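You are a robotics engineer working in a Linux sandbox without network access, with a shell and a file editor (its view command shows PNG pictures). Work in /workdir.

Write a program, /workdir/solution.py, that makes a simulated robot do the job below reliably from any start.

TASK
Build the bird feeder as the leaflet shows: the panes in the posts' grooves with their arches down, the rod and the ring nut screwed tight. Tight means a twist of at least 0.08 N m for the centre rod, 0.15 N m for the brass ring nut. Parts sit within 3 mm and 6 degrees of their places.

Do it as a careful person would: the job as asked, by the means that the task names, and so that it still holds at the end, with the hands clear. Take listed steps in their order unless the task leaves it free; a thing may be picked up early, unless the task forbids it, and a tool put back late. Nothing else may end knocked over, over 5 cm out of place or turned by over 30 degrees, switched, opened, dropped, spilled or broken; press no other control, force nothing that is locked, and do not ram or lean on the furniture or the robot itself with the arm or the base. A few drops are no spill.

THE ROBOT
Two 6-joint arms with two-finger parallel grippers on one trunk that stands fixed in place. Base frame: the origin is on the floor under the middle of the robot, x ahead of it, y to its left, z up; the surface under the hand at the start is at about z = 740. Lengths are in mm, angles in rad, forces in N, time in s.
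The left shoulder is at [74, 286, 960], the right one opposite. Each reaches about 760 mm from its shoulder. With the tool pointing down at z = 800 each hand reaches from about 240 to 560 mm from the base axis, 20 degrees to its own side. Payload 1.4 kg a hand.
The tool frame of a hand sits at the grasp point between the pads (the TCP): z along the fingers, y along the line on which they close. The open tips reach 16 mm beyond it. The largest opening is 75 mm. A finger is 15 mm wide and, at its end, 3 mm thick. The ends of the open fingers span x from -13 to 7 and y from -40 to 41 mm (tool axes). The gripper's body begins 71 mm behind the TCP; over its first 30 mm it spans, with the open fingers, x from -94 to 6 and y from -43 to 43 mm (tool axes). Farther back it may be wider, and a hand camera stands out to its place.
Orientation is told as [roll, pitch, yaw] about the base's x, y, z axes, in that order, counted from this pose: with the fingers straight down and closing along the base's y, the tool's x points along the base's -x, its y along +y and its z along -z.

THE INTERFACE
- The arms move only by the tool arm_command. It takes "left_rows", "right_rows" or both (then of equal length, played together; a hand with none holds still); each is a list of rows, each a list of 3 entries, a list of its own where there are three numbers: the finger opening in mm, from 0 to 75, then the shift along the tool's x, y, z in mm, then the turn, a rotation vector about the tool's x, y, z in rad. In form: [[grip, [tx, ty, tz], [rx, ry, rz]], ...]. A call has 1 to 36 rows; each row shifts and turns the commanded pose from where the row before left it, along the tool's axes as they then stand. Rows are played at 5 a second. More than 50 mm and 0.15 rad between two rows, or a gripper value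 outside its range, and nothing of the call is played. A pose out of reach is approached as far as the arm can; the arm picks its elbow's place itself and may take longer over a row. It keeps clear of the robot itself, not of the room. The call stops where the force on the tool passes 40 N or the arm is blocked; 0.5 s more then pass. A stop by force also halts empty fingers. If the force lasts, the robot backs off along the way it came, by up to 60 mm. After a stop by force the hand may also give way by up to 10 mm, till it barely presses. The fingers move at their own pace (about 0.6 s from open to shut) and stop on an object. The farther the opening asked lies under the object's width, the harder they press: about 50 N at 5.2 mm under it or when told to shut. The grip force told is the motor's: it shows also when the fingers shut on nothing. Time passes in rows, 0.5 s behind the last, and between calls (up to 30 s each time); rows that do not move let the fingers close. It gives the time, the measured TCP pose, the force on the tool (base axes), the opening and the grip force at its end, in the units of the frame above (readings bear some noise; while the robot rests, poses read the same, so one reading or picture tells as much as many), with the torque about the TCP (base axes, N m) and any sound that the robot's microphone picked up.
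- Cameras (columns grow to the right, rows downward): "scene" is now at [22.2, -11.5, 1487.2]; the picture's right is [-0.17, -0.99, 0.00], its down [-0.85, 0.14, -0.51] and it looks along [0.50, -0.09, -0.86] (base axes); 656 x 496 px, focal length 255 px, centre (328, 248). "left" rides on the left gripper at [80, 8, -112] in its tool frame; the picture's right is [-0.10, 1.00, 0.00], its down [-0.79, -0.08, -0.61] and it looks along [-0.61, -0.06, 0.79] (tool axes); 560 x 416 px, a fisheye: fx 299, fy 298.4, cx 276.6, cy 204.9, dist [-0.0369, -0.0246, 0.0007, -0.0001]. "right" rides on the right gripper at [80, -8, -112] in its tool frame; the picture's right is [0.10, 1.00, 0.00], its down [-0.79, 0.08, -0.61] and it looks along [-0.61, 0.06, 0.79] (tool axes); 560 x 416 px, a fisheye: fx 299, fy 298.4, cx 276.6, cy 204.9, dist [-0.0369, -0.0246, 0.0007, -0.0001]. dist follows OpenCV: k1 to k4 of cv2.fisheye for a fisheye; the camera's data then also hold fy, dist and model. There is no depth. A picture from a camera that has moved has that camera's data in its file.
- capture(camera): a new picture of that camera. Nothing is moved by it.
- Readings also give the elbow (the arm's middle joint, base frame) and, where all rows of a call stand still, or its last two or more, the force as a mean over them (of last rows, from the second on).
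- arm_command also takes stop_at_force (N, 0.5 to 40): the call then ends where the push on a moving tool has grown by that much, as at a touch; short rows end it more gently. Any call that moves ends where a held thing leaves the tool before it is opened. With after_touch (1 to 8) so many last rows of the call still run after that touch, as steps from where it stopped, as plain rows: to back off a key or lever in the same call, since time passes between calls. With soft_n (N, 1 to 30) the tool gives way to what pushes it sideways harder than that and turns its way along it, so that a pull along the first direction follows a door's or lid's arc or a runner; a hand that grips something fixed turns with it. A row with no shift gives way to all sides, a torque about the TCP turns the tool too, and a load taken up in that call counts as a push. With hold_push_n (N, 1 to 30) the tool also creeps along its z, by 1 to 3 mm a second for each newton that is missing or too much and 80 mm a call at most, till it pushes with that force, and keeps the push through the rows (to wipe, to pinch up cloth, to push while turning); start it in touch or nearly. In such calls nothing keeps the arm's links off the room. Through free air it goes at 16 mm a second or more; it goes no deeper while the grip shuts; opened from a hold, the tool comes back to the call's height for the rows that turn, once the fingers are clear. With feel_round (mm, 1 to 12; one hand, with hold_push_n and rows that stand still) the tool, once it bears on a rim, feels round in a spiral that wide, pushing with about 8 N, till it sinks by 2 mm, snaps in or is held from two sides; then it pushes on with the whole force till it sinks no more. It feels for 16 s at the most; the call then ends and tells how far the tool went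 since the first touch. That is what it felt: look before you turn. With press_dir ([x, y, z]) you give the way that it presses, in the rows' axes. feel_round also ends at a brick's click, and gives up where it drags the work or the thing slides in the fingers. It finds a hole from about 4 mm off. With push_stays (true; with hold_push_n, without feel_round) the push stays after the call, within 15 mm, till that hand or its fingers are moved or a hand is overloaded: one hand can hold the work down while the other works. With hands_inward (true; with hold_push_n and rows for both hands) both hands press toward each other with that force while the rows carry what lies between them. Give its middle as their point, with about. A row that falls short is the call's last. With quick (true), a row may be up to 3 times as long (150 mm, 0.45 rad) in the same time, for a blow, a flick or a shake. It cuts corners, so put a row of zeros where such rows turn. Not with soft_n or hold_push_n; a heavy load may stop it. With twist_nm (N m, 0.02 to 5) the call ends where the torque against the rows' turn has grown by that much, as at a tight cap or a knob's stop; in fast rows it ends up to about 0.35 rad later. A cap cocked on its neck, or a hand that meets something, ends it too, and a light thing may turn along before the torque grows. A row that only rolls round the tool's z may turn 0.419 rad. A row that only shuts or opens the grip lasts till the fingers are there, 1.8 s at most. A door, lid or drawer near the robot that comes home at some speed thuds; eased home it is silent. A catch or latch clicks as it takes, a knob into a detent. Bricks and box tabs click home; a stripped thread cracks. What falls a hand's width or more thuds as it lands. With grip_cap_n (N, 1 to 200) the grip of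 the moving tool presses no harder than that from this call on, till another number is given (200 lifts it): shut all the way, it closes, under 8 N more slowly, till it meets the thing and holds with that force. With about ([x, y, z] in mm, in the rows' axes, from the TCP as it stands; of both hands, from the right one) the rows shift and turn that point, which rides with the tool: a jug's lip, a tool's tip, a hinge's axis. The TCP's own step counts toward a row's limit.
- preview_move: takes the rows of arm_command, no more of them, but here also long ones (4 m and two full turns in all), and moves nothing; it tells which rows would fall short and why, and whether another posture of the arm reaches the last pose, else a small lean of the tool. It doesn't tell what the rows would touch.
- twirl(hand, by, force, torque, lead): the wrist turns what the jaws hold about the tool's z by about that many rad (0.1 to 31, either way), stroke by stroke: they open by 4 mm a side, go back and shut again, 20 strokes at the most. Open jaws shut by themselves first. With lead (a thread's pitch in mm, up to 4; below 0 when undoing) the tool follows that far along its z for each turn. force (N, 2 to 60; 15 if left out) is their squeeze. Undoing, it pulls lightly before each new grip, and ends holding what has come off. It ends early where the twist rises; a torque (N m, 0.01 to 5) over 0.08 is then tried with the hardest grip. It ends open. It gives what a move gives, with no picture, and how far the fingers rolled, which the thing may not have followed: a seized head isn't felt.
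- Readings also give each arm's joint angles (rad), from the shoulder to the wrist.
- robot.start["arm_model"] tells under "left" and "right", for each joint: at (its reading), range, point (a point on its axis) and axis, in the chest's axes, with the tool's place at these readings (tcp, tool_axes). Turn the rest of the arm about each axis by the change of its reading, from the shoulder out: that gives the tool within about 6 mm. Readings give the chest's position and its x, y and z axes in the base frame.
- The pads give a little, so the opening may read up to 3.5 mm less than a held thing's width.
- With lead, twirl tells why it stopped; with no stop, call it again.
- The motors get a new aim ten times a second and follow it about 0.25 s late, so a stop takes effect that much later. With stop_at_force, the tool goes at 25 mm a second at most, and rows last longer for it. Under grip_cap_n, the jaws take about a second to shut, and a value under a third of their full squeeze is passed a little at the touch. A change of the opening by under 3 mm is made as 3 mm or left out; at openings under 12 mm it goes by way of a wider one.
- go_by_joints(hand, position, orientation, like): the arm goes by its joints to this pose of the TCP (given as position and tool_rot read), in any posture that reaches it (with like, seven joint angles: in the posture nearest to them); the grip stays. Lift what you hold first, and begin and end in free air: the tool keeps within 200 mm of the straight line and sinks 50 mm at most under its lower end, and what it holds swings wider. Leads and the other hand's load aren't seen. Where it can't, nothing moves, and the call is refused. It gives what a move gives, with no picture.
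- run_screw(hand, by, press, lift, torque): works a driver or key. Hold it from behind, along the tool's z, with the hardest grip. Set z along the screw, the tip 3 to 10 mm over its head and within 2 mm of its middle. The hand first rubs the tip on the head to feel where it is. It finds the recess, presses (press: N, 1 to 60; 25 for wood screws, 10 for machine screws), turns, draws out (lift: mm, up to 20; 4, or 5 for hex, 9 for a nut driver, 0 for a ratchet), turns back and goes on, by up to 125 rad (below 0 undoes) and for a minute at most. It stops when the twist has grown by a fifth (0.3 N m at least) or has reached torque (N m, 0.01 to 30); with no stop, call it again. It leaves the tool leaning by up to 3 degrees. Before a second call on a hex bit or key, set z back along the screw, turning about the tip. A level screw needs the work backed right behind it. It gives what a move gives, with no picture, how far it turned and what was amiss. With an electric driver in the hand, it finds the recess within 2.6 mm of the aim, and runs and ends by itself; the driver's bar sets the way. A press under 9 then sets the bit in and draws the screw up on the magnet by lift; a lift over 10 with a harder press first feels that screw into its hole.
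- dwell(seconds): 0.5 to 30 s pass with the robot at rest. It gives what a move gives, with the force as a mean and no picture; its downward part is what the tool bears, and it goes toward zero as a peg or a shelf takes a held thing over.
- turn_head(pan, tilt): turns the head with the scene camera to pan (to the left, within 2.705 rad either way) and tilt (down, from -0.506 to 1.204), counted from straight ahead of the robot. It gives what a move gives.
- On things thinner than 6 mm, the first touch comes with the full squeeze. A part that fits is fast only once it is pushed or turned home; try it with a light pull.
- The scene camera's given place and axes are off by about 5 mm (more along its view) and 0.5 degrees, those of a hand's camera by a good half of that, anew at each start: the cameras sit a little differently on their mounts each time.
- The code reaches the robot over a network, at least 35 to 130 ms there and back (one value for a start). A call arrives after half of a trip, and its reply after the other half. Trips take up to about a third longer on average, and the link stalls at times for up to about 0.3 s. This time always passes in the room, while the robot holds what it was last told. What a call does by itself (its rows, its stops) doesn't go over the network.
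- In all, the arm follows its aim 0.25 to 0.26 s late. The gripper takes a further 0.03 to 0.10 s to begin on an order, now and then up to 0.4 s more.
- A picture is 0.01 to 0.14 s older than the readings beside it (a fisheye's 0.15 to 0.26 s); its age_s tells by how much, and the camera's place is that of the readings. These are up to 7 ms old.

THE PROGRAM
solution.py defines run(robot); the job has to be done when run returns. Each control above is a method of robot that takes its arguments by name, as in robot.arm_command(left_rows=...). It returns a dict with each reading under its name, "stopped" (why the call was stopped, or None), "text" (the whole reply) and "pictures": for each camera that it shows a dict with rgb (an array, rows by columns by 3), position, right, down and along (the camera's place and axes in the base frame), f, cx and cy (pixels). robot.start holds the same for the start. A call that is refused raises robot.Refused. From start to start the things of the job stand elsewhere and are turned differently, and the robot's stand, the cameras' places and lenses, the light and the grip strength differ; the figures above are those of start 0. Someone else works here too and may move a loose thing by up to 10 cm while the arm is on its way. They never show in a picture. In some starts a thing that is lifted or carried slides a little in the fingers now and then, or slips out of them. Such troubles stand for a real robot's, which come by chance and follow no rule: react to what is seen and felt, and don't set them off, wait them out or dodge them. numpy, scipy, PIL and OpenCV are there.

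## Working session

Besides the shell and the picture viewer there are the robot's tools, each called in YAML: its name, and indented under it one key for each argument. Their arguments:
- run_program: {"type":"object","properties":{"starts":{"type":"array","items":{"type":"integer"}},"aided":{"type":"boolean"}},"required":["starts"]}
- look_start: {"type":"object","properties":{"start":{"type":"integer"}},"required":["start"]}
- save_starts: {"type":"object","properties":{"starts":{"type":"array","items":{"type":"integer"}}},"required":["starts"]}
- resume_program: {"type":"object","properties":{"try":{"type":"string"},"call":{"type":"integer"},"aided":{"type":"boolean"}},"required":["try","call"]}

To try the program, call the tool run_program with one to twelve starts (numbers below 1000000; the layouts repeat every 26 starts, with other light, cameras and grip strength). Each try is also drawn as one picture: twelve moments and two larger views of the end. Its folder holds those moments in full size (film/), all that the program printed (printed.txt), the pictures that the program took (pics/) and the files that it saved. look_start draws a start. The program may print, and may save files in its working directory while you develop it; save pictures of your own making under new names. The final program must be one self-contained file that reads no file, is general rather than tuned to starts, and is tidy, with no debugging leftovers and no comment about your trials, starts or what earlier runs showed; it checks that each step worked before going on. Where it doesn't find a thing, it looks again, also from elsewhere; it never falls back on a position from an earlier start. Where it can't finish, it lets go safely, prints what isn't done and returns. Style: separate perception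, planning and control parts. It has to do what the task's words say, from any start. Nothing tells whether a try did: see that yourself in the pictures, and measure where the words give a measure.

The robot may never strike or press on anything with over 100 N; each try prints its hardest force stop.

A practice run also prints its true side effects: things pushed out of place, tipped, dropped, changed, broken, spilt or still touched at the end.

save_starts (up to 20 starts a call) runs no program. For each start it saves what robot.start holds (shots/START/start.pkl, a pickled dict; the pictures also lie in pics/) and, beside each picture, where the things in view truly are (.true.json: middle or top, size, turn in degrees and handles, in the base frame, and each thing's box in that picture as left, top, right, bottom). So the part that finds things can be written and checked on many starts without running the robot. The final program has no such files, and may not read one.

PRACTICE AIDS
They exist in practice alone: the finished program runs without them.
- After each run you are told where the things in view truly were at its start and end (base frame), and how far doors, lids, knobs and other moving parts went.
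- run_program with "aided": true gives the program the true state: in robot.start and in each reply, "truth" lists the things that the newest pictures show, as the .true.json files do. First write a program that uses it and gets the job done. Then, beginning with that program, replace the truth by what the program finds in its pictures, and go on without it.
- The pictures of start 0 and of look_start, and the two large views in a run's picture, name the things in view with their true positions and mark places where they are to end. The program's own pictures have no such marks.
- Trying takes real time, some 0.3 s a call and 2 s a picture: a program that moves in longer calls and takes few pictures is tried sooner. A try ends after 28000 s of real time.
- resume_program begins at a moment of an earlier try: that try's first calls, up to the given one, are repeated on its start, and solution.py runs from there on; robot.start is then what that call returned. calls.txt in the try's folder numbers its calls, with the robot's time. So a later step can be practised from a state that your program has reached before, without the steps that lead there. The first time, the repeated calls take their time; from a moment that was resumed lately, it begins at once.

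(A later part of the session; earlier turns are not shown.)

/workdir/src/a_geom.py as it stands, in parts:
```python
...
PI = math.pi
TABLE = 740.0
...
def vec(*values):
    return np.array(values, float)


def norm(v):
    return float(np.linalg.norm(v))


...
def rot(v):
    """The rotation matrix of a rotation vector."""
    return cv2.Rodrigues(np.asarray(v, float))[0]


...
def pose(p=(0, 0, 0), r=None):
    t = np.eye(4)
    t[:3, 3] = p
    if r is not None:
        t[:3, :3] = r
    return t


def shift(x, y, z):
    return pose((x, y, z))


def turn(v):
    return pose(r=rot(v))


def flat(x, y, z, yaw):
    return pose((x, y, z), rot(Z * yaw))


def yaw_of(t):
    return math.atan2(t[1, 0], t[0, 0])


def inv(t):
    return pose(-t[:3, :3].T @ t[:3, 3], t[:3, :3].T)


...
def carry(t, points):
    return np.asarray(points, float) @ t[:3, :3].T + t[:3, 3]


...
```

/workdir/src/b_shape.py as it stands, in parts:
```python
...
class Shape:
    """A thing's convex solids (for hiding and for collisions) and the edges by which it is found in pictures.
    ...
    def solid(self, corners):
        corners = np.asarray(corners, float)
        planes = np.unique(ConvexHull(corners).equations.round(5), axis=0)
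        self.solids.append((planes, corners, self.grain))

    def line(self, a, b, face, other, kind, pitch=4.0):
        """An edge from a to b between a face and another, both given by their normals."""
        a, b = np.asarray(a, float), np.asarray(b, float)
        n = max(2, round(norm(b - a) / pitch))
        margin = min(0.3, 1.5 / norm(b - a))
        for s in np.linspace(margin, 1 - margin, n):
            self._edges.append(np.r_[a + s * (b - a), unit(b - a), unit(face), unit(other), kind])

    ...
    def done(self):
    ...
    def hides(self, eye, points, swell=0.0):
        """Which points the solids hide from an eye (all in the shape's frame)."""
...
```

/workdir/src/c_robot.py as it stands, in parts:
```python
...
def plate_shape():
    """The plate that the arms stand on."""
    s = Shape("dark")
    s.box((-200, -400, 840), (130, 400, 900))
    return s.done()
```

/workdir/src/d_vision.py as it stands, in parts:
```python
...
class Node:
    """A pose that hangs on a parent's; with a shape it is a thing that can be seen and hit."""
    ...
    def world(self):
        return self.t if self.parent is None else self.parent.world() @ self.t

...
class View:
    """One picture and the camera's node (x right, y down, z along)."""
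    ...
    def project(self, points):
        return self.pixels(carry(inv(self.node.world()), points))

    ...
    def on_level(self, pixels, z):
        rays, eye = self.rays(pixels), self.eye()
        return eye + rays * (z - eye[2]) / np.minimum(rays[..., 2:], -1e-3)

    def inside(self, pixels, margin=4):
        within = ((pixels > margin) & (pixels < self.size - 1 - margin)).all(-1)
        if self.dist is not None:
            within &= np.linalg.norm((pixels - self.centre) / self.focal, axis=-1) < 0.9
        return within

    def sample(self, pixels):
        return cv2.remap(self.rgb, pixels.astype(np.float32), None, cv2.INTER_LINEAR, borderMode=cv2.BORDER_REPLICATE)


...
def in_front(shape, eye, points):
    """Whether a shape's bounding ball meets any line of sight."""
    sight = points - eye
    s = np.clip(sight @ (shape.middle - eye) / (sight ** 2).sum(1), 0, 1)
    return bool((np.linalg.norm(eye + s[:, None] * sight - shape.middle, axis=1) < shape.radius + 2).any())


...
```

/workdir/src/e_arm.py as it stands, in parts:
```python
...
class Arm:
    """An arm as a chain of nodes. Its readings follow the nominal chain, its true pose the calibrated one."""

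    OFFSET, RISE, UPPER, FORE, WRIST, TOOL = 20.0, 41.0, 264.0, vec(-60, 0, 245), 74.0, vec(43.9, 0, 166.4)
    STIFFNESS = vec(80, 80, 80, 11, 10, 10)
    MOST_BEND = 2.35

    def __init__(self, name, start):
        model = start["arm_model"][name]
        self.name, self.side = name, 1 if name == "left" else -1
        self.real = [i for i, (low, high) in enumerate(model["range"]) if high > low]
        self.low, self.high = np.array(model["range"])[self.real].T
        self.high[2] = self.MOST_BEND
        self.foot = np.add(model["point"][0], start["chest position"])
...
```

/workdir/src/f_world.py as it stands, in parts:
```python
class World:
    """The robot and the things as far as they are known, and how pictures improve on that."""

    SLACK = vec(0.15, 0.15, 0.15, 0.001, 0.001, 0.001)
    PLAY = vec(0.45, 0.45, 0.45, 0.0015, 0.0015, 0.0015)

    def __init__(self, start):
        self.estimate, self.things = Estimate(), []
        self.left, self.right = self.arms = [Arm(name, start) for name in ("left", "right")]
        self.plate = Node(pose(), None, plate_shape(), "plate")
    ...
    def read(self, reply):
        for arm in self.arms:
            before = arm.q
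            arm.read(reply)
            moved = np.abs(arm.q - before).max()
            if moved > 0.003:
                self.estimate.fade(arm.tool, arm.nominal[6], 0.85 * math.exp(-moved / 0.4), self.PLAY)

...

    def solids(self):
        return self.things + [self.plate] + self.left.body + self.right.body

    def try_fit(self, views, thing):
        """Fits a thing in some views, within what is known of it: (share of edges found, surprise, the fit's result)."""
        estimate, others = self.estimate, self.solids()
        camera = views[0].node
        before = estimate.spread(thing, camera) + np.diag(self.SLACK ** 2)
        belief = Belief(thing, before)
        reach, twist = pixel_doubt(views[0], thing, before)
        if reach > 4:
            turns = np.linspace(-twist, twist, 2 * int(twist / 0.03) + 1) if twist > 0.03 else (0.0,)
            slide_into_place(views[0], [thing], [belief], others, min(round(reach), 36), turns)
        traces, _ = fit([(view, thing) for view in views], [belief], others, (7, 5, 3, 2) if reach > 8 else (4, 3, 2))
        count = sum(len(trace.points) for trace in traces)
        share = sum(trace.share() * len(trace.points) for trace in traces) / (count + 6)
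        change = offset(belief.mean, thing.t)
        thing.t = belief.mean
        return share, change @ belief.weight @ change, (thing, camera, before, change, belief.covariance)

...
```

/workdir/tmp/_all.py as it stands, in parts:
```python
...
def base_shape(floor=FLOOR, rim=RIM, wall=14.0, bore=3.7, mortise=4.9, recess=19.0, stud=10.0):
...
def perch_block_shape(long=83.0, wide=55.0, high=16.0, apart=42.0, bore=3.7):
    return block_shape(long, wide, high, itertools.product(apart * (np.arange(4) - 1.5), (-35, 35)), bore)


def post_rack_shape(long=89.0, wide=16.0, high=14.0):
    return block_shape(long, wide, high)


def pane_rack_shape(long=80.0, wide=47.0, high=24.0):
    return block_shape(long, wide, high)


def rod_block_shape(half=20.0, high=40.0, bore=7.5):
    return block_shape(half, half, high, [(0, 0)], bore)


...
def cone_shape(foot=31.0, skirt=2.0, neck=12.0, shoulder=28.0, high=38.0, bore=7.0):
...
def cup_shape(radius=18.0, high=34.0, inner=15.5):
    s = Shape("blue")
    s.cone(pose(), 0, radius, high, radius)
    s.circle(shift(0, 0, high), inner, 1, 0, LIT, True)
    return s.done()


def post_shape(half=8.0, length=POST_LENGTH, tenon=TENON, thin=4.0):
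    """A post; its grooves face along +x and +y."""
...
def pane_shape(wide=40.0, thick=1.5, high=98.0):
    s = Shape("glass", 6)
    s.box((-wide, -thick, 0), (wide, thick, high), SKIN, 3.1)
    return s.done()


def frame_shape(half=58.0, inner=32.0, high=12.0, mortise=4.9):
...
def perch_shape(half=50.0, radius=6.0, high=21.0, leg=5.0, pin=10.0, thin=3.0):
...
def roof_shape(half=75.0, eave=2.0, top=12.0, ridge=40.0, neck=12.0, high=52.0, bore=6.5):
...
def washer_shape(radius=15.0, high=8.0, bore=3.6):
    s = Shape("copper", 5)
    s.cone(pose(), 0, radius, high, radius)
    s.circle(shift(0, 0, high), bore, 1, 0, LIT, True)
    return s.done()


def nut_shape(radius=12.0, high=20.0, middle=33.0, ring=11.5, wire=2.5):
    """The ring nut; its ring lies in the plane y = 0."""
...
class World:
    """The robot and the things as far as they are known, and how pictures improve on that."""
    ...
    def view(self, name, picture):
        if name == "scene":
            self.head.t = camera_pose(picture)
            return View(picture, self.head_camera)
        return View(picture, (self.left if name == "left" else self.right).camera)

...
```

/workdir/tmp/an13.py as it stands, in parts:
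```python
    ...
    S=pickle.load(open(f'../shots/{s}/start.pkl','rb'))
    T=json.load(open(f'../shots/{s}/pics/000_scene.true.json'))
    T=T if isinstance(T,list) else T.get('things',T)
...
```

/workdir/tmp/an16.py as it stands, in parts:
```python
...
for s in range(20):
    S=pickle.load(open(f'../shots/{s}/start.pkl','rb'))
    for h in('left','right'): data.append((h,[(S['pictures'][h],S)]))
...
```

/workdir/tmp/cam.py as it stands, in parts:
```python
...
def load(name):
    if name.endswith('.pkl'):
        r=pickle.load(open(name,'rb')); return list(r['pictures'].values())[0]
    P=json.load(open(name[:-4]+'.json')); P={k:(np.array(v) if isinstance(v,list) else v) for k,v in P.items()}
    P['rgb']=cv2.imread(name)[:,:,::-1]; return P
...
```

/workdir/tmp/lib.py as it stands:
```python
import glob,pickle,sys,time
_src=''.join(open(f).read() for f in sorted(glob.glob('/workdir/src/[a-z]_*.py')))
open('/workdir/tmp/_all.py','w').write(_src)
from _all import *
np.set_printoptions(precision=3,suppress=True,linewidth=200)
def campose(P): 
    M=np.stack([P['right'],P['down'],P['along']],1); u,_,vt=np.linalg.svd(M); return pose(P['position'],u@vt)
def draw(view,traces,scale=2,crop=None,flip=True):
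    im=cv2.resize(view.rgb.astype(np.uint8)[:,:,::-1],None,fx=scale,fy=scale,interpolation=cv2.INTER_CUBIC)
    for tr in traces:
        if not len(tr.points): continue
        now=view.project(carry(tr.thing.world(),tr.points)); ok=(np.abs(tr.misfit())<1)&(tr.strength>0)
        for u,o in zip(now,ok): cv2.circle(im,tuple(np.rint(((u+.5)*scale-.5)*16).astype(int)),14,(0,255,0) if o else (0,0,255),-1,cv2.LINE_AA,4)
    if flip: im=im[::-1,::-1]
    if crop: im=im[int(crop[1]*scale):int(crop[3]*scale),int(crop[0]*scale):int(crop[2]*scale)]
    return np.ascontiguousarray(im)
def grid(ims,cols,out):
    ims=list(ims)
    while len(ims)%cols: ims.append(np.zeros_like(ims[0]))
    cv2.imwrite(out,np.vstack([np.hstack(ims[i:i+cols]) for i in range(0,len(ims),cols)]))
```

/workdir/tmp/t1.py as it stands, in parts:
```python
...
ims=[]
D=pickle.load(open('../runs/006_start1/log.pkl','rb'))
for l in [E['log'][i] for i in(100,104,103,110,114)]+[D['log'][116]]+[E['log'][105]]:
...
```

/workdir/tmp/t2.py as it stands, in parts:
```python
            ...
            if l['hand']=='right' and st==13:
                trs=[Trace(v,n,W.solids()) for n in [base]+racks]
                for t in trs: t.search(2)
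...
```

View /workdir/tmp/a.png

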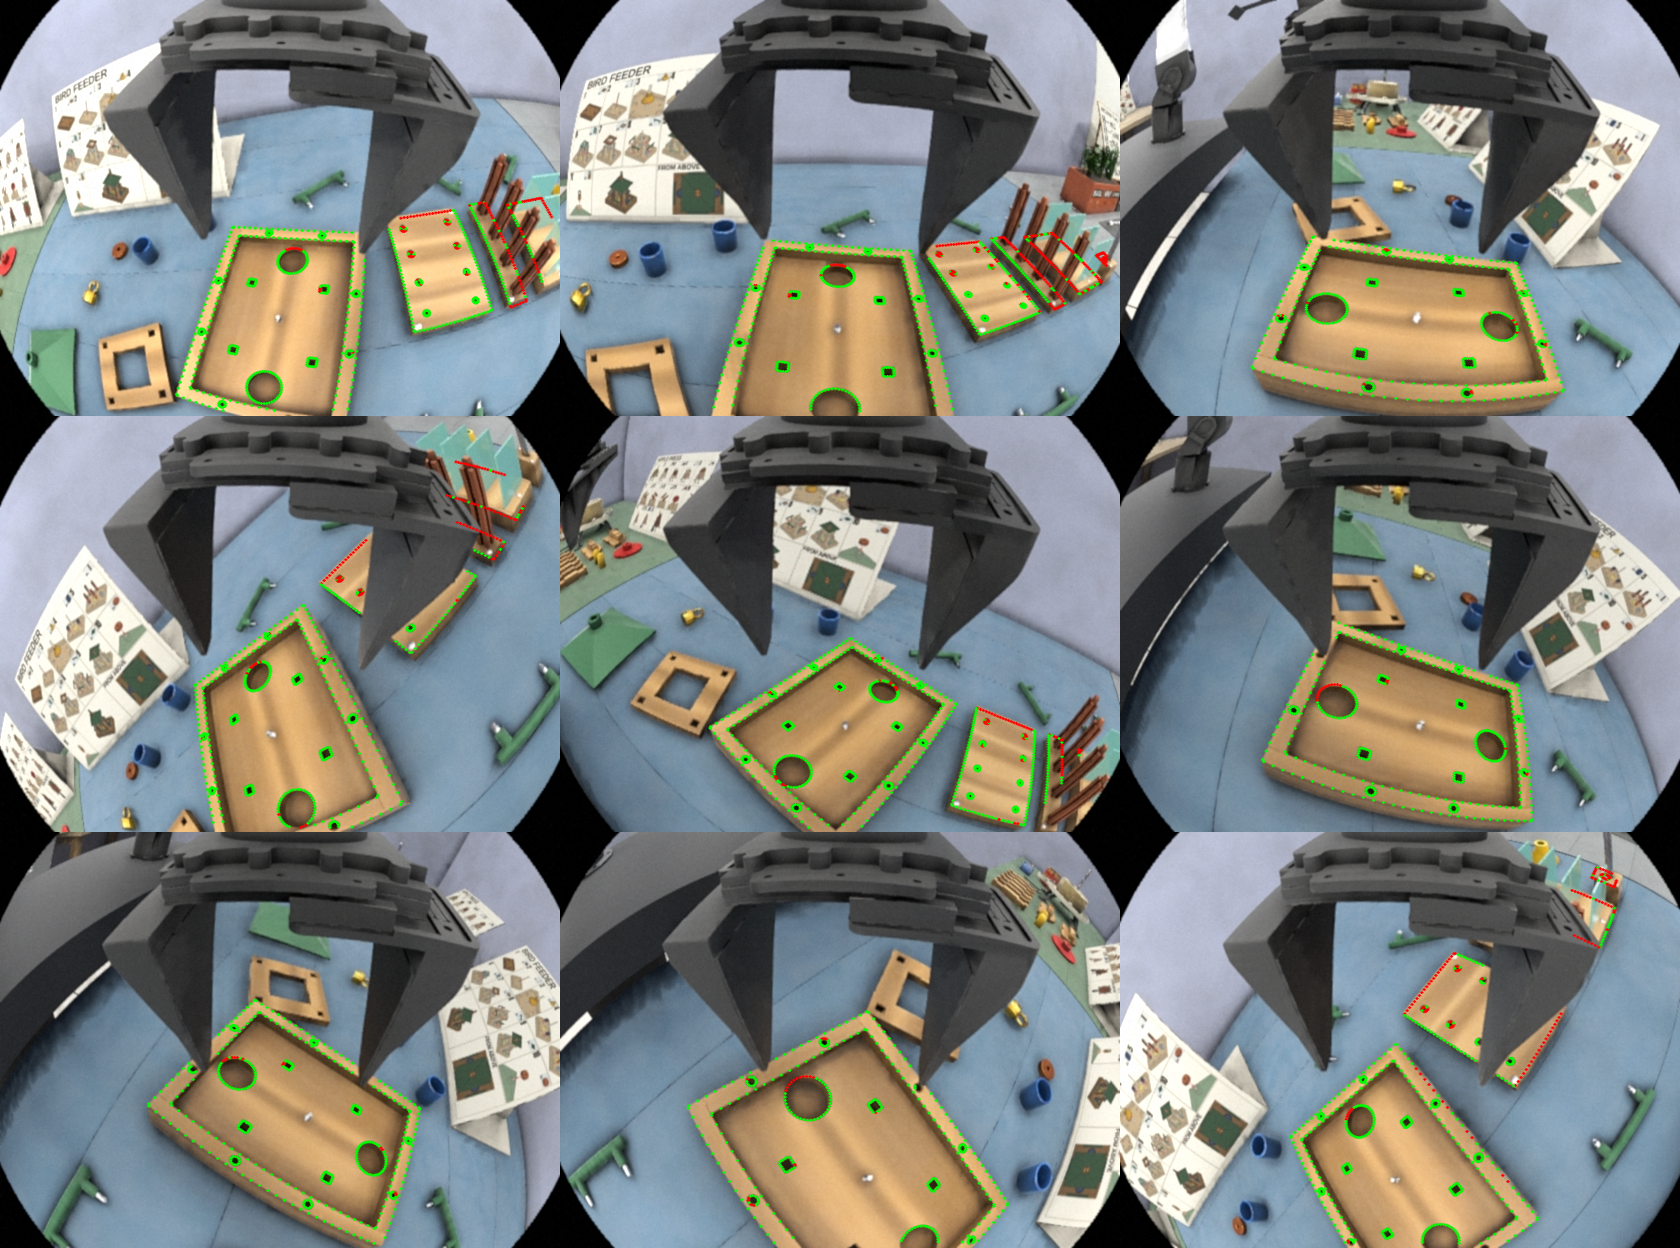

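```bash
cd /workdir && python - <<'E'
s=open('src/f_world.py').read()
s=s.replace('''    def solids(self):
        return self.things + [self.plate] + self.left.body + self.right.body
''','''    def solids(self):
        return self.things + [self.plate] + self.left.body + self.right.body

    def blinds(self):
        """All that may hide a thing from a camera."""
        return [node for node in self.solids() if node.name != "camera"]
''').replace("others = self.estimate, self.solids()","others = self.estimate, self.blinds()")
open('src/f_world.py','w').write(s)
E
cd tmp && sed -i 's/W.solids()/W.blinds()/' t2.py && python t2.py | grep '\]\] ' | cut -c60-200; cat > t3.py <<'E'
from ba import *
D=pickle.load(open('../runs/006_start1/log.pkl','rb')); l=D['log'][116]; v=View(l['pic'],Node(campose(l['pic']))); print(v.eye())
# profile along the plane y=-120, as a function of the angle in the x-z plane
e=v.eye(); ang=np.radians(np.arange(-10,70,0.5)); pts=e+np.c_[-np.cos(ang),-np.full(len(ang),1.6),-np.sin(ang)]*100
c=v.sample(v.project(pts)[None])[0]
prev=None
for a,k in zip(np.degrees(ang),c):
    if prev is None or np.abs(k-prev).max()>18: print(round(a,1),k.round(0),end='; ')
    prev=k
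print()
ims=[]
for s in range(20):
    S=pickle.load(open(f'../shots/{s}/start.pkl','rb')); P=S['pictures']['scene']; v=View(P,Node(campose(P)))
    if s<4: print(v.eye(),S['head pan, tilt'],P['f'])
    X_,Y_=np.meshgrid(np.arange(1100,50,-5.),np.arange(1000,-900,-5.),indexing='ij')
    im=v.sample(v.project(np.stack([X_,Y_,np.full_like(X_,740)],-1))).astype(np.uint8)[:,:,::-1].copy()
    for x in range(100,1100,200): im[(1100-x)//5,::4]=(0,0,255)
    for y in range(-800,1000,200): im[::4,(1000-y)//5]=(0,0,255) if y else (0,255,255)
    cv2.putText(im,str(s),(3,15),0,.5,(0,0,0)); ims.append(im)
grid(ims,4,'a.png')
E
python t3.py
```

```text
.5  2.4  0.7]] [0.939 5.884 1.817 4.157 0.013] [ 0.981 18.213 16.323 43.993  0.039]
.3  1.5  2.1]] [0.954 7.099 2.008 4.587 0.013] [ 0.986 20.543 16.278 46.041  0.036]
.5  2.9  2.2]] [0.948 6.268 1.623 5.205 0.013] [ 0.979 17.365  8.08  61.528  0.035]
[326.2 254.8 933. ]
-10.0 [107. 105. 114.]; -9.0 [77. 78. 84.]; -8.5 [40. 41. 48.]; -8.0 [24. 23. 29.]; -1.0 [116. 114. 120.]; -0.5 [171. 168. 179.]; 10.0 [169. 179. 203.]; 11.0 [143. 138. 145.]; 11.5 [104.  90.  88.]; 12.5 [144. 138. 146.]; 25.5 [84. 85. 92.]; 26.0 [32. 32. 37.]; 41.5 [140. 135. 141.]; 42.0 [184. 177. 184.]; 44.5 [144. 140. 148.]; 45.0 [49. 54. 62.]; 45.5 [27. 35. 45.]; 
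[  22.2  -11.5 1487.2] [-0.168, 1.037] 255.4
[  25.6    6.  1490. ] [0.084, 0.997] 333.0
[  19.9   -4.7 1484.3] [-0.072, 1.08] 276.6
[  21.5   -9.  1486.2] [-0.131, 1.051] 289.9
```

View /workdir/tmp/a.png

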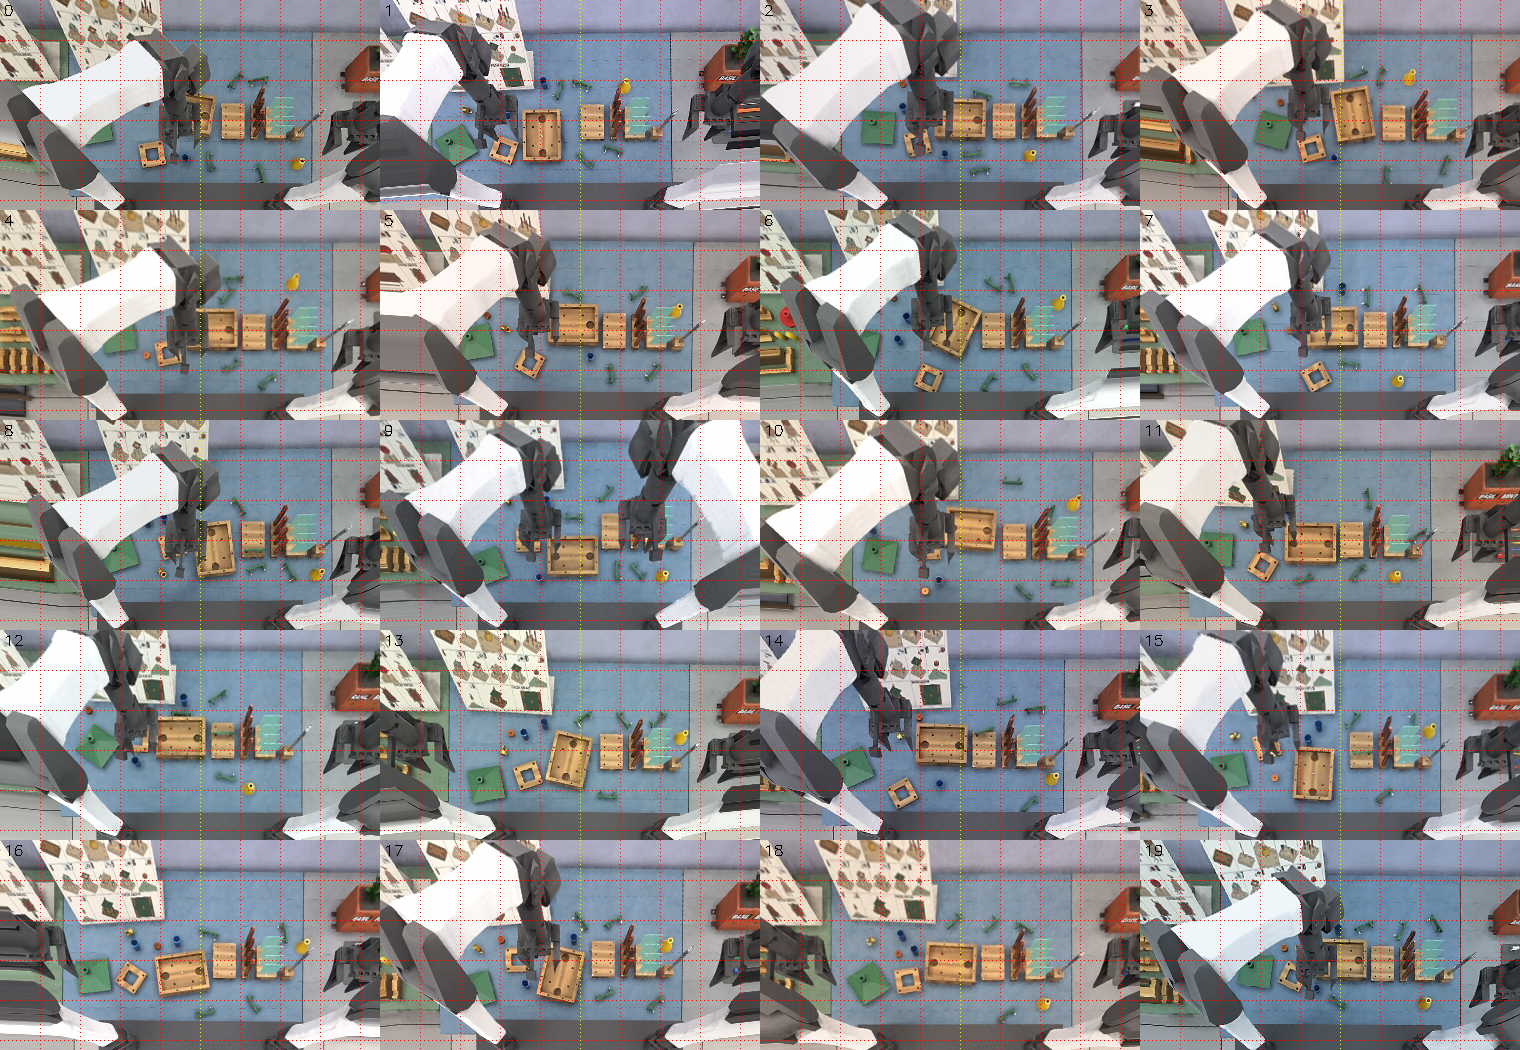

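```bash
cd /workdir && sed -i 's/s.box((-200, -400, 840), (130, 400, 900))/s.box((-200, -440, 787), (164, 440, 857))/' src/c_robot.py && sed -i 's/MOST_BEND = 2.35/MOST_BEND = 2.7/' src/e_arm.py && cd tmp && cat > t4.py <<'E'
from ba import *
import json
rows={}
def truth(s):
    T=json.load(open(f'../shots/{s}/pics/000_scene.true.json')); return T if isinstance(T,list) else T['things']
plot=np.full((800,1000,3),255,np.uint8); tabs=[]
for s in range(20):
    S=pickle.load(open(f'../shots/{s}/start.pkl','rb')); W=World(S)
    for cam in('scene','left','right'):
        v=W.view(cam,S['pictures'][cam]); L=np.log(v.rgb+8); f=np.stack([L[...,0]-L[...,1],L[...,2]-L[...,1],L[...,1]],-1)
        uu=np.stack(np.meshgrid(np.arange(v.size[0]),np.arange(v.size[1])),-1)
        p=v.on_level(uu,740); on=(p[...,0]>200)&(p[...,0]<720)&(p[...,1]>-450)&(p[...,1]<560)&v.inside(uu)
        blue=on&(f[...,1]-f[...,0]>0.2)&(f[...,0]<-.08)
        if blue.sum()<2000: continue
        t=np.median(f[blue],0); tabs.append(t)
        g=(f-t); ok=on&(v.rgb.max(2)>45)
        if cam!='scene': ok&=np.random.rand(*ok.shape)<.15
        u=np.clip((g[ok][:,0]+.7)*500,0,999).astype(int); w=np.clip((0.5-g[ok][:,1])*350,0,799).astype(int)
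        plot[w,u]=v.rgb[ok][:,::-1]
print(np.mean(tabs,0),np.std(tabs,0),np.min(tabs,0),np.max(tabs,0))
for a in np.arange(-.6,1.3,.2): cv2.line(plot,(int((a+.7)*500),0),(int((a+.7)*500),799),(200,200,200)); cv2.putText(plot,'%.1f'%a,(int((a+.7)*500),12),0,.45,(0,0,0))
for b in np.arange(-1.6,.5,.2): cv2.line(plot,(0,int((.5-b)*350)),(999,int((.5-b)*350)),(200,200,200)); cv2.putText(plot,'%.1f'%b,(0,int((.5-b)*350)),0,.45,(0,0,0))
cv2.imwrite('a.png',plot)
E
python t4.py
```

```text
[-0.174  0.131  5.004] [0.034 0.029 0.067] [-0.261  0.082  4.86 ] [-0.088  0.197  5.153]
```

View /workdir/tmp/a.png

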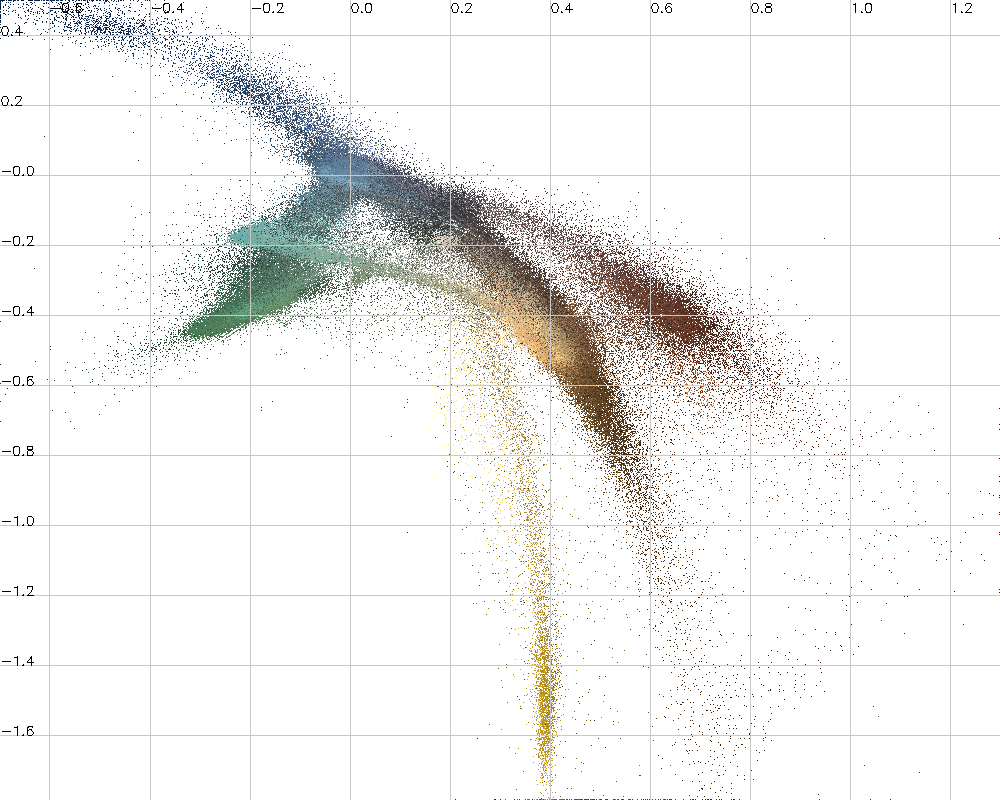

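```bash
cd /workdir && cat > src/g_find.py <<'E'


# ======================================================================================================================
# Perception: finding things by colour and silhouette
# ======================================================================================================================

# For each colour: the range of hue (degrees), of saturation, and of brightness against the table's.
COLOURS = {"red": (-47, -10, 0.27, 9, -9, 9), "copper": (-52, -20, 0.35, 9, -9, 9), "wood": (-71, -47, 0.22, 9, -9, 9),
           "yellow": (-100, -70, 0.5, 9, -9, 9), "brass": (-105, -66, 0.25, 9, -9, 9),
           "green": (-178, -120, 0.17, 9, -9, 0.1), "glass": (-195, -110, 0.12, 9, 0.08, 9),
           "blue": (-240, -205, 0.36, 9, -9, 0), "table": (-245, -195, 0.13, 0.33, -0.8, 0.3),
           "steel": (-270, 90, 0, 0.11, -0.6, 9), "paper": (-270, 90, 0, 0.14, 0.15, 9)}


class Ground:
    """A view laid out on the table's plane, in square cells: which of them are in sight, and their colours."""

    def __init__(self, view, low, high, cell, robot):
        self.low, self.cell, self.eye = np.asarray(low, float), cell, view.eye()
        x, y = np.meshgrid(np.arange(low[0], high[0], cell), np.arange(low[1], high[1], cell))
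        self.points = np.stack([x, y, np.full_like(x, TABLE)], -1)
        pixels = view.project(self.points)
        self.seen = view.inside(pixels, 2)
        coarse = self.points[::3, ::3]
        hidden = np.zeros(coarse.shape[:2], np.uint8)
        for node in robot:
            back = inv(node.world())
            swell = 15.0 if node.name == "arm" else 0.5 + 0.012 * norm(carry(back, self.eye))
            eye, points = carry(back, self.eye), carry(back, coarse.reshape(-1, 3))
            if in_front(node.shape, eye, points):
                hidden |= node.shape.hides(eye, points, swell).reshape(hidden.shape)
        hidden = cv2.dilate(np.kron(hidden, np.ones((3, 3), np.uint8)), np.ones((3, 3), np.uint8))
        self.seen &= hidden[:x.shape[0], :x.shape[1]] == 0
        r, g, b = np.moveaxis(np.log(view.sample(pixels) + 8), -1, 0)
        tones, usual = np.stack([r - g, b - g, g], -1), vec(-0.17, 0.13, 5.0)
        table = self.seen & (np.abs(tones - usual) < (0.13, 0.11, 0.4)).all(-1)
        if table.sum() > 0.1 * self.seen.sum() + 50:
            tones += usual - np.median(tones[table], 0)
        self.hue = (np.degrees(np.arctan2(tones[..., 1], tones[..., 0])) + 270) % 360 - 270
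        self.saturation, self.light = np.hypot(tones[..., 0], tones[..., 1]), tones[..., 2] - usual[2]

    def mask(self, colour):
        mask = self.seen.copy()
        for values, (low, high) in zip((self.hue, self.saturation, self.light), np.reshape(COLOURS[colour], (3, 2))):
            mask &= (values >= low) & (values <= high)
        return mask.astype(np.uint8)

    def _outlines(self, shape, t):
        """The convex outlines, in cells, that a shape's solids cover."""
        outlines = []
        for _, corners, _ in shape.solids:
            sight = carry(t, corners) - self.eye
            cast = self.eye[:2] + sight[:, :2] * (TABLE - self.eye[2]) / np.minimum(sight[:, 2:], -20)
            outlines.append(cv2.convexHull(((cast - self.low) / self.cell).astype(np.float32))[:, 0])
        return outlines

    @staticmethod
    def _paint(outlines, origin, size):
        image = np.zeros(size[::-1], np.uint8)
        for outline in outlines:
            cv2.fillConvexPoly(image, np.rint(8 * (outline - origin)).astype(np.int32), 1, cv2.LINE_8, 3)
        return image

    def cover(self, node, margin=3.0):
        """Takes the cells out of sight that a known thing covers."""
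        covered = self._paint(self._outlines(node.shape, node.world()), 0, self.seen.shape[::-1])
        self.seen &= cv2.dilate(covered, disc(margin / self.cell)) == 0

    def _match(self, mask, shape, t, reach):
        """The best overlap of a shape's silhouette with a mask, within reach of pose t: (score, pose)."""
        outlines = self._outlines(shape, t)
        ring = max(2, round(5 / self.cell))
        origin = np.floor(np.vstack(outlines).min(0)).astype(int) - ring
        size = np.ceil(np.vstack(outlines).max(0)).astype(int) + ring + 1 - origin
        if size.max() > 400:
            return 0.0, t
        inner = self._paint(outlines, origin, tuple(size))
        border = cv2.dilate(inner, disc(ring)) - inner
        reach = np.ceil(np.divide(reach, self.cell)).astype(int) * np.ones(2, int)
        move = np.c_[np.eye(2), reach - origin]
        colour, seen = (cv2.warpAffine(image, move, tuple(size + 2 * reach), flags=cv2.INTER_NEAREST)
                        for image in (mask, self.seen.view(np.uint8)))
        hit, spill, shown = (cv2.matchTemplate(image, kernel, cv2.TM_CCORR)
                             for image, kernel in ((colour, inner), (colour, border), (seen, inner)))
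        score = hit / (0.6 * shown + 0.4 * inner.sum() + spill)
        row, column = np.unravel_index(score.argmax(), score.shape)
        return float(score.max()), shift(*(vec(column, row) - reach) * self.cell, 0) @ t

    def locate(self, shape, rests):
        """The poses at which a shape best explains the patches of its colour: [(score, pose)], the best first.

        Each rest is a pose of the shape over the table's origin, and the turn after which it looks the same.
        """
        mask = self.mask(shape.colour)
        count, labels, boxes, _ = cv2.connectedComponentsWithStats(cv2.dilate(mask, disc(6 / self.cell)))
        least = 0.15 * ConvexHull(carry(rests[0][0], shape.solids[0][1])[:, :2]).volume / self.cell ** 2
        found = []
        for label in np.flatnonzero(np.bincount(labels[mask > 0], minlength=count) > max(least, 6)):
            middle = np.r_[self.low + (boxes[label, :2] + boxes[label, 2:4] / 2) * self.cell, TABLE]
            reach = boxes[label, 2:4] * self.cell / 2
            for rest, period in rests:
                height = carry(rest, shape.middle)[2]
                spot = middle + (self.eye - middle) * height / (self.eye[2] - TABLE) - carry(rest, shape.middle)
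                pivot = spot + carry(rest, shape.middle)
                yaws = np.arange(0, period, 0.2) if period else [0]
                score, t = max((self._match(mask, shape, spun(pose(spot) @ rest, pivot, yaw), reach) for yaw in yaws),
                               key=first)
                for yaws in ((-0.07, 0, 0.07), (-0.025, 0, 0.025)):
                    score, t = max((self._match(mask, shape, spun(t, carry(t, shape.middle), yaw), 12)
                                    for yaw in (yaws if period else [0])), key=first)
                found.append((score, t))
        return sorted(found, key=first, reverse=True)

    def table_sides(self):
        """Between which values of y the table lies."""
        band = (self.points[0, :, 0] > 200) & (self.points[0, :, 0] < 650)
        share = self.mask("table")[:, band].sum(1) / (self.seen[:, band].sum(1) + 10)
        on = np.flatnonzero(cv2.blur(share[:, None], (1, 5))[:, 0] > 0.3)
        return self.points[on[[0, -1]], 0, 1] if len(on) else self.points[[0, -1], 0, 1]

    def leaflet(self, sides):
        """The ends of the lower edge of the sheet that stands on the table, if there is one."""
        x, y = self.points[..., 0], self.points[..., 1]
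        paper = self.mask("paper") & (x > 450) & (x < 900) & (y > sides[0] + 20) & (y < sides[1] - 20)
        paper = cv2.morphologyEx(paper, cv2.MORPH_CLOSE, disc(10 / self.cell))
        paper = cv2.morphologyEx(paper, cv2.MORPH_OPEN, disc(10 / self.cell))
        _, labels, boxes, _ = cv2.connectedComponentsWithStats(paper)
        if len(boxes) < 2 or boxes[1:, 4].max() * self.cell ** 2 < 8000:
            return None
        sheet = self.points[labels == 1 + boxes[1:, 4].argmax()]
        foot = sheet[sheet[:, 0] < sheet[:, 0].min() + 60]
        return foot[:, 0].min(), foot[:, 1].min(), foot[:, 1].max()


def disc(radius):
    return cv2.getStructuringElement(cv2.MORPH_ELLIPSE, (2 * round(radius) + 1,) * 2)


def first(pair):
    return pair[0]
E
python - <<'E'
s=open('/workdir/src/a_geom.py').read()
s=s.replace('''def yaw_of(t):''','''def spun(t, pivot, yaw):
    """A pose turned round the upright through a point."""
    return pose(pivot, rot(Z * yaw)) @ pose(-np.asarray(pivot)) @ t


def yaw_of(t):''')
open('/workdir/src/a_geom.py','w').write(s)
E
cd tmp && cat > t5.py <<'E'
from ba import *
import json
def truth(s):
    T=json.load(open(f'../shots/{s}/pics/000_scene.true.json')); return T if isinstance(T,list) else T['things']
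def row(shape,ts):
    g=Shape(shape.colour)
    for t in ts:
        for _,c,_ in shape.solids: g.solid(carry(t,c))
    return g.done()
def lying(shape,r):
    t=turn(r); return shift(0,0,-carry(t,shape.corners)[:,2].min())@t
posts=row(post_shape(),[shift(46*i-69,0,14) for i in range(4)]); panes=row(pane_shape(),[flat(40*i-60,0,4,PI/2) for i in range(4)])
I=pose(); P=perch_shape(); N=nut_shape()
kinds=[('post',posts,[(I,PI)],1,post_rack_shape()),('pane',panes,[(I,PI)],1,pane_rack_shape()),('base',base_shape(),[(I,PI)],1,None),('block',perch_block_shape(),[(I,PI)],1,None),('frame',frame_shape(),[(I,PI/2)],1,None),('rodb',rod_block_shape(),[(I,PI/2)],1,None),
 ('roof',roof_shape(),[(I,PI/2)],1,None),('cone',cone_shape(),[(I,0)],1,None),('perch',P,[(lying(P,X*PI/2),2*PI),(shift(0,0,16),PI)],4,None),('cup',cup_shape(),[(I,0)],2,None),('washer',washer_shape(),[(I,0)],1,None),('nut',N,[(lying(N,X*PI/2),2*PI)],1,None)]
ims=[]
for s in range(20):
    t0=time.time(); S=pickle.load(open(f'../shots/{s}/start.pkl','rb')); W=World(S); v=W.view('scene',S['pictures']['scene']); T=truth(s)
    G=Ground(v,(165,-850),(900,950),2.5,W.blinds()); sides=G.table_sides(); lf=G.leaflet(sides)
    im=v.sample(v.project(G.points)).astype(np.uint8)[:,:,::-1].copy(); im[~G.seen]//=2
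    y=G.points[...,1]; G.seen&=(y>sides[0]-40)&(y<sides[1]+10)
    if lf: G.seen&=~((G.points[...,0]>lf[0])&(y>lf[1]-10))
    out=[]
    for name,sh,rests,n,rack in kinds:
        for k in range(n):
            F=G.locate(sh,rests)
            if not F: out.append(f'{name} -'); continue
            sc,t=F[0]; c=carry(t,sh.middle); tr=[x for x in T if name in x['name']]
            e=''
            if tr:
                cs=np.array([x['centre'][:2] for x in tr]); cs=cs.mean(0,keepdims=True) if rack else cs; e='/%d'%np.linalg.norm(cs-c[:2],axis=1).min()
            out.append(f'{name} {sc:.2f}{e}')
            if sc<.3: continue
            for o in G._outlines(sh,t): cv2.polylines(im,[np.rint(o).astype(np.int32)],True,(0,0,255))
            if name!='block': G.cover(Node(t,None,sh))
            else: blk=Node(t,None,sh); sv=G.seen.copy(); G.cover(blk); G.seen|=sv&(G.hue<-110)
            if rack: G.cover(Node(t,None,rack))
    print(s,sides,np.round(lf) if lf else None,' '.join(out),'%.1fs'%(time.time()-t0)); ims.append(im.transpose(1,0,2)[::-1,::-1][:,60:650])
grid(ims[:18],3,'a.png')
E
python t5.py
```

```text
0 [-557.5  482.5] None post 0.77/0 pane 0.80/2 base 0.61/146 block 0.54 frame 0.30/670 rodb 0.84 roof - cone 0.75/2 perch 0.80/23 perch 0.72/12 perch 0.71/2 perch 0.67/5 cup 0.60/388 cup - washer - nut - 1.2s
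1 [-455.  605.] [658. 232. 290.] post 0.79/3 pane 0.82/3 base 0.90/5 block 0.92 frame 0.79/5 rodb 0.83 roof 0.69 cone 0.76/7 perch 0.80/3 perch 0.78/1 perch 0.72/5 perch 0.71/3 cup 0.75/7 cup - washer - nut 0.66 2.0s
2 [-610.   542.5] None post 0.70/3 pane 0.81/6 base 0.77/94 block 0.57 frame 0.54/4 rodb 0.88 roof 0.89 cone 0.77/5 perch 0.78/2 perch 0.77/2 perch 0.76/1 perch 0.76/2 cup 0.66/304 cup 0.37/4 washer 0.14 nut - 1.7s
3 [-657.5  485. ] None post 0.68/4 pane 0.81/6 base 0.93/8 block 0.93 frame 0.86/5 rodb 0.89 roof 0.93 cone 0.78/8 perch 0.81/7 perch 0.73/8 perch 0.70/8 perch 0.68/464 cup 0.76/7 cup - washer 0.80 nut - 1.8s
4 [-662.5  435. ] None post 0.68/3 pane 0.81/6 base 0.80/114 block 0.41 frame 0.32/699 rodb 0.39 roof 0.36 cone 0.77/3 perch 0.76/25 perch 0.76/5 perch 0.73/2 perch 0.64/3 cup - cup - washer 0.92 nut - 1.2s
5 [-557.5  462.5] None post 0.75/5 pane 0.78/2 base 0.84/9 block 0.93 frame 0.74/10 rodb 0.87 roof 0.30 cone 0.71/1 perch 0.77/10 perch 0.77/8 perch 0.76/1 perch 0.75/482 cup 0.63/361 cup - washer - nut 0.62 1.5s
6 [-557.5  415. ] None post 0.73/8 pane 0.81/5 base 0.73/118 block 0.53 frame 0.76/3 rodb 0.84 roof - cone 0.81/4 perch 0.79/5 perch 0.74/5 perch 0.73/603 perch 0.70/16 cup 0.79/3 cup 0.62/120 washer 0.19 nut 0.11 1.6s
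7 [-572.5  432.5] None post 0.74/13 pane 0.82/18 base 0.77/121 block 0.56 frame 0.49/209 rodb 0.90 roof 0.59 cone 0.78/7 perch 0.79/9 perch 0.73/28 perch 0.70/15 perch 0.33/14 cup 0.78/239 cup - washer - nut 0.39 1.5s
8 [-657.5  407.5] None post 0.73/11 pane 0.81/13 base 0.78/13 block 0.84 frame 0.33/663 rodb 0.56 roof 0.47 cone 0.82/9 perch 0.82/10 perch 0.78/10 perch 0.71/6 perch 0.71/10 cup - cup - washer - nut 0.75 1.3s
9 [-555.  425.] None post 0.12/58 pane 0.09/29 base 0.85/4 block 0.73 frame 0.30/684 rodb 0.39 roof 0.48 cone 0.81/4 perch 0.78/3 perch 0.77/3 perch 0.72/3 perch 0.68/3 cup 0.48/2 cup - washer 0.48 nut - 1.6s
10 [-662.5  527.5] None post 0.69/2 pane 0.80/5 base 0.84/4 block 0.91 frame 0.33/700 rodb 0.59 roof 0.92 cone 0.78/5 perch 0.74/3 perch 0.69/5 perch 0.66/2 perch 0.64/2 cup 0.37/1 cup - washer 0.56 nut - 1.7s
11 [-455.   542.5] None post 0.78/8 pane 0.85/10 base 0.87/12 block 0.95 frame 0.87/10 rodb 0.84 roof - cone 0.79/7 perch 0.82/7 perch 0.79/407 perch 0.77/8 perch 0.74/11 cup - cup - washer - nut 0.64 1.7s
12 [-510.   617.5] [735. 128. 180.] post 0.74/2 pane 0.84/1 base 0.91/8 block 0.81 frame 0.29/690 rodb 0.82 roof 0.94 cone 0.77/1 perch 0.79/376 perch 0.77/9 perch 0.76/4 perch 0.71/5 cup 0.78/8 cup 0.63/377 washer - nut - 1.5s
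13 [-542.5  657.5] [680. 142. 580.] post 0.75/11 pane 0.79/12 base 0.93/9 block 0.92 frame 0.87/12 rodb 0.84 roof 0.93 cone 0.79/13 perch 0.77/10 perch 0.74/18 perch 0.73/10 perch 0.70/13 cup 0.79/105 cup 0.76/10 washer 0.89 nut 0.66 2.0s
14 [-517.5  627.5] [710.  48. 232.] post 0.77/4 pane 0.82/11 base 0.92/10 block 0.91 frame 0.83/5 rodb 0.84 roof 0.77 cone 0.79/9 perch 0.75/6 perch 0.74/14 perch 0.69/12 perch 0.65/20 cup 0.71/5 cup - washer 0.87 nut - 2.1s
15 [-502.5  565. ] [685.  30.  78.] post 0.73/8 pane 0.82/9 base 0.93/13 block 0.84 frame 0.35/24 rodb 0.77 roof 0.56 cone 0.78/7 perch 0.76/21 perch 0.69/14 perch 0.56/9 perch 0.55/9 cup 0.80/85 cup 0.73/22 washer 0.92 nut 0.20 1.4s
16 [-512.5  687.5] [680. 182. 632.] post 0.75/10 pane 0.81/8 base 0.93/7 block 0.94 frame 0.86/9 rodb 0.80 roof 0.94 cone 0.77/3 perch 0.77/5 perch 0.76/6 perch 0.74/9 perch 0.67/17 cup 0.78/12 cup 0.75/209 washer 0.78 nut 0.64 2.1s
17 [-510.  550.] None post 0.78/11 pane 0.82/10 base 0.83/18 block 0.94 frame 0.64/17 rodb 0.84 roof 0.59 cone 0.78/9 perch 0.76/10 perch 0.75/7 perch 0.74/13 perch 0.71/15 cup 0.68/329 cup 0.67/15 washer 0.74 nut 0.11 1.5s
18 [-557.5  645. ] [688. 125. 565.] post 0.77/5 pane 0.80/5 base 0.93/5 block 0.91 frame 0.86/7 rodb 0.75 roof 0.93 cone 0.74/5 perch 0.72/6 perch 0.71/6 perch 0.70/599 perch 0.68/22 cup 0.71/98 cup 0.64/7 washer 0.73 nut 0.47 2.1s
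19 [-600.  475.] None post 0.75/11 pane 0.79/14 base 0.78/119 block 0.43 frame 0.32/712 rodb 0.24 roof 0.42 cone 0.75/14 perch 0.76/10 perch 0.76/24 perch 0.70/12 perch 0.69/16 cup 0.53/317 cup - washer - nut - 1.4s
```

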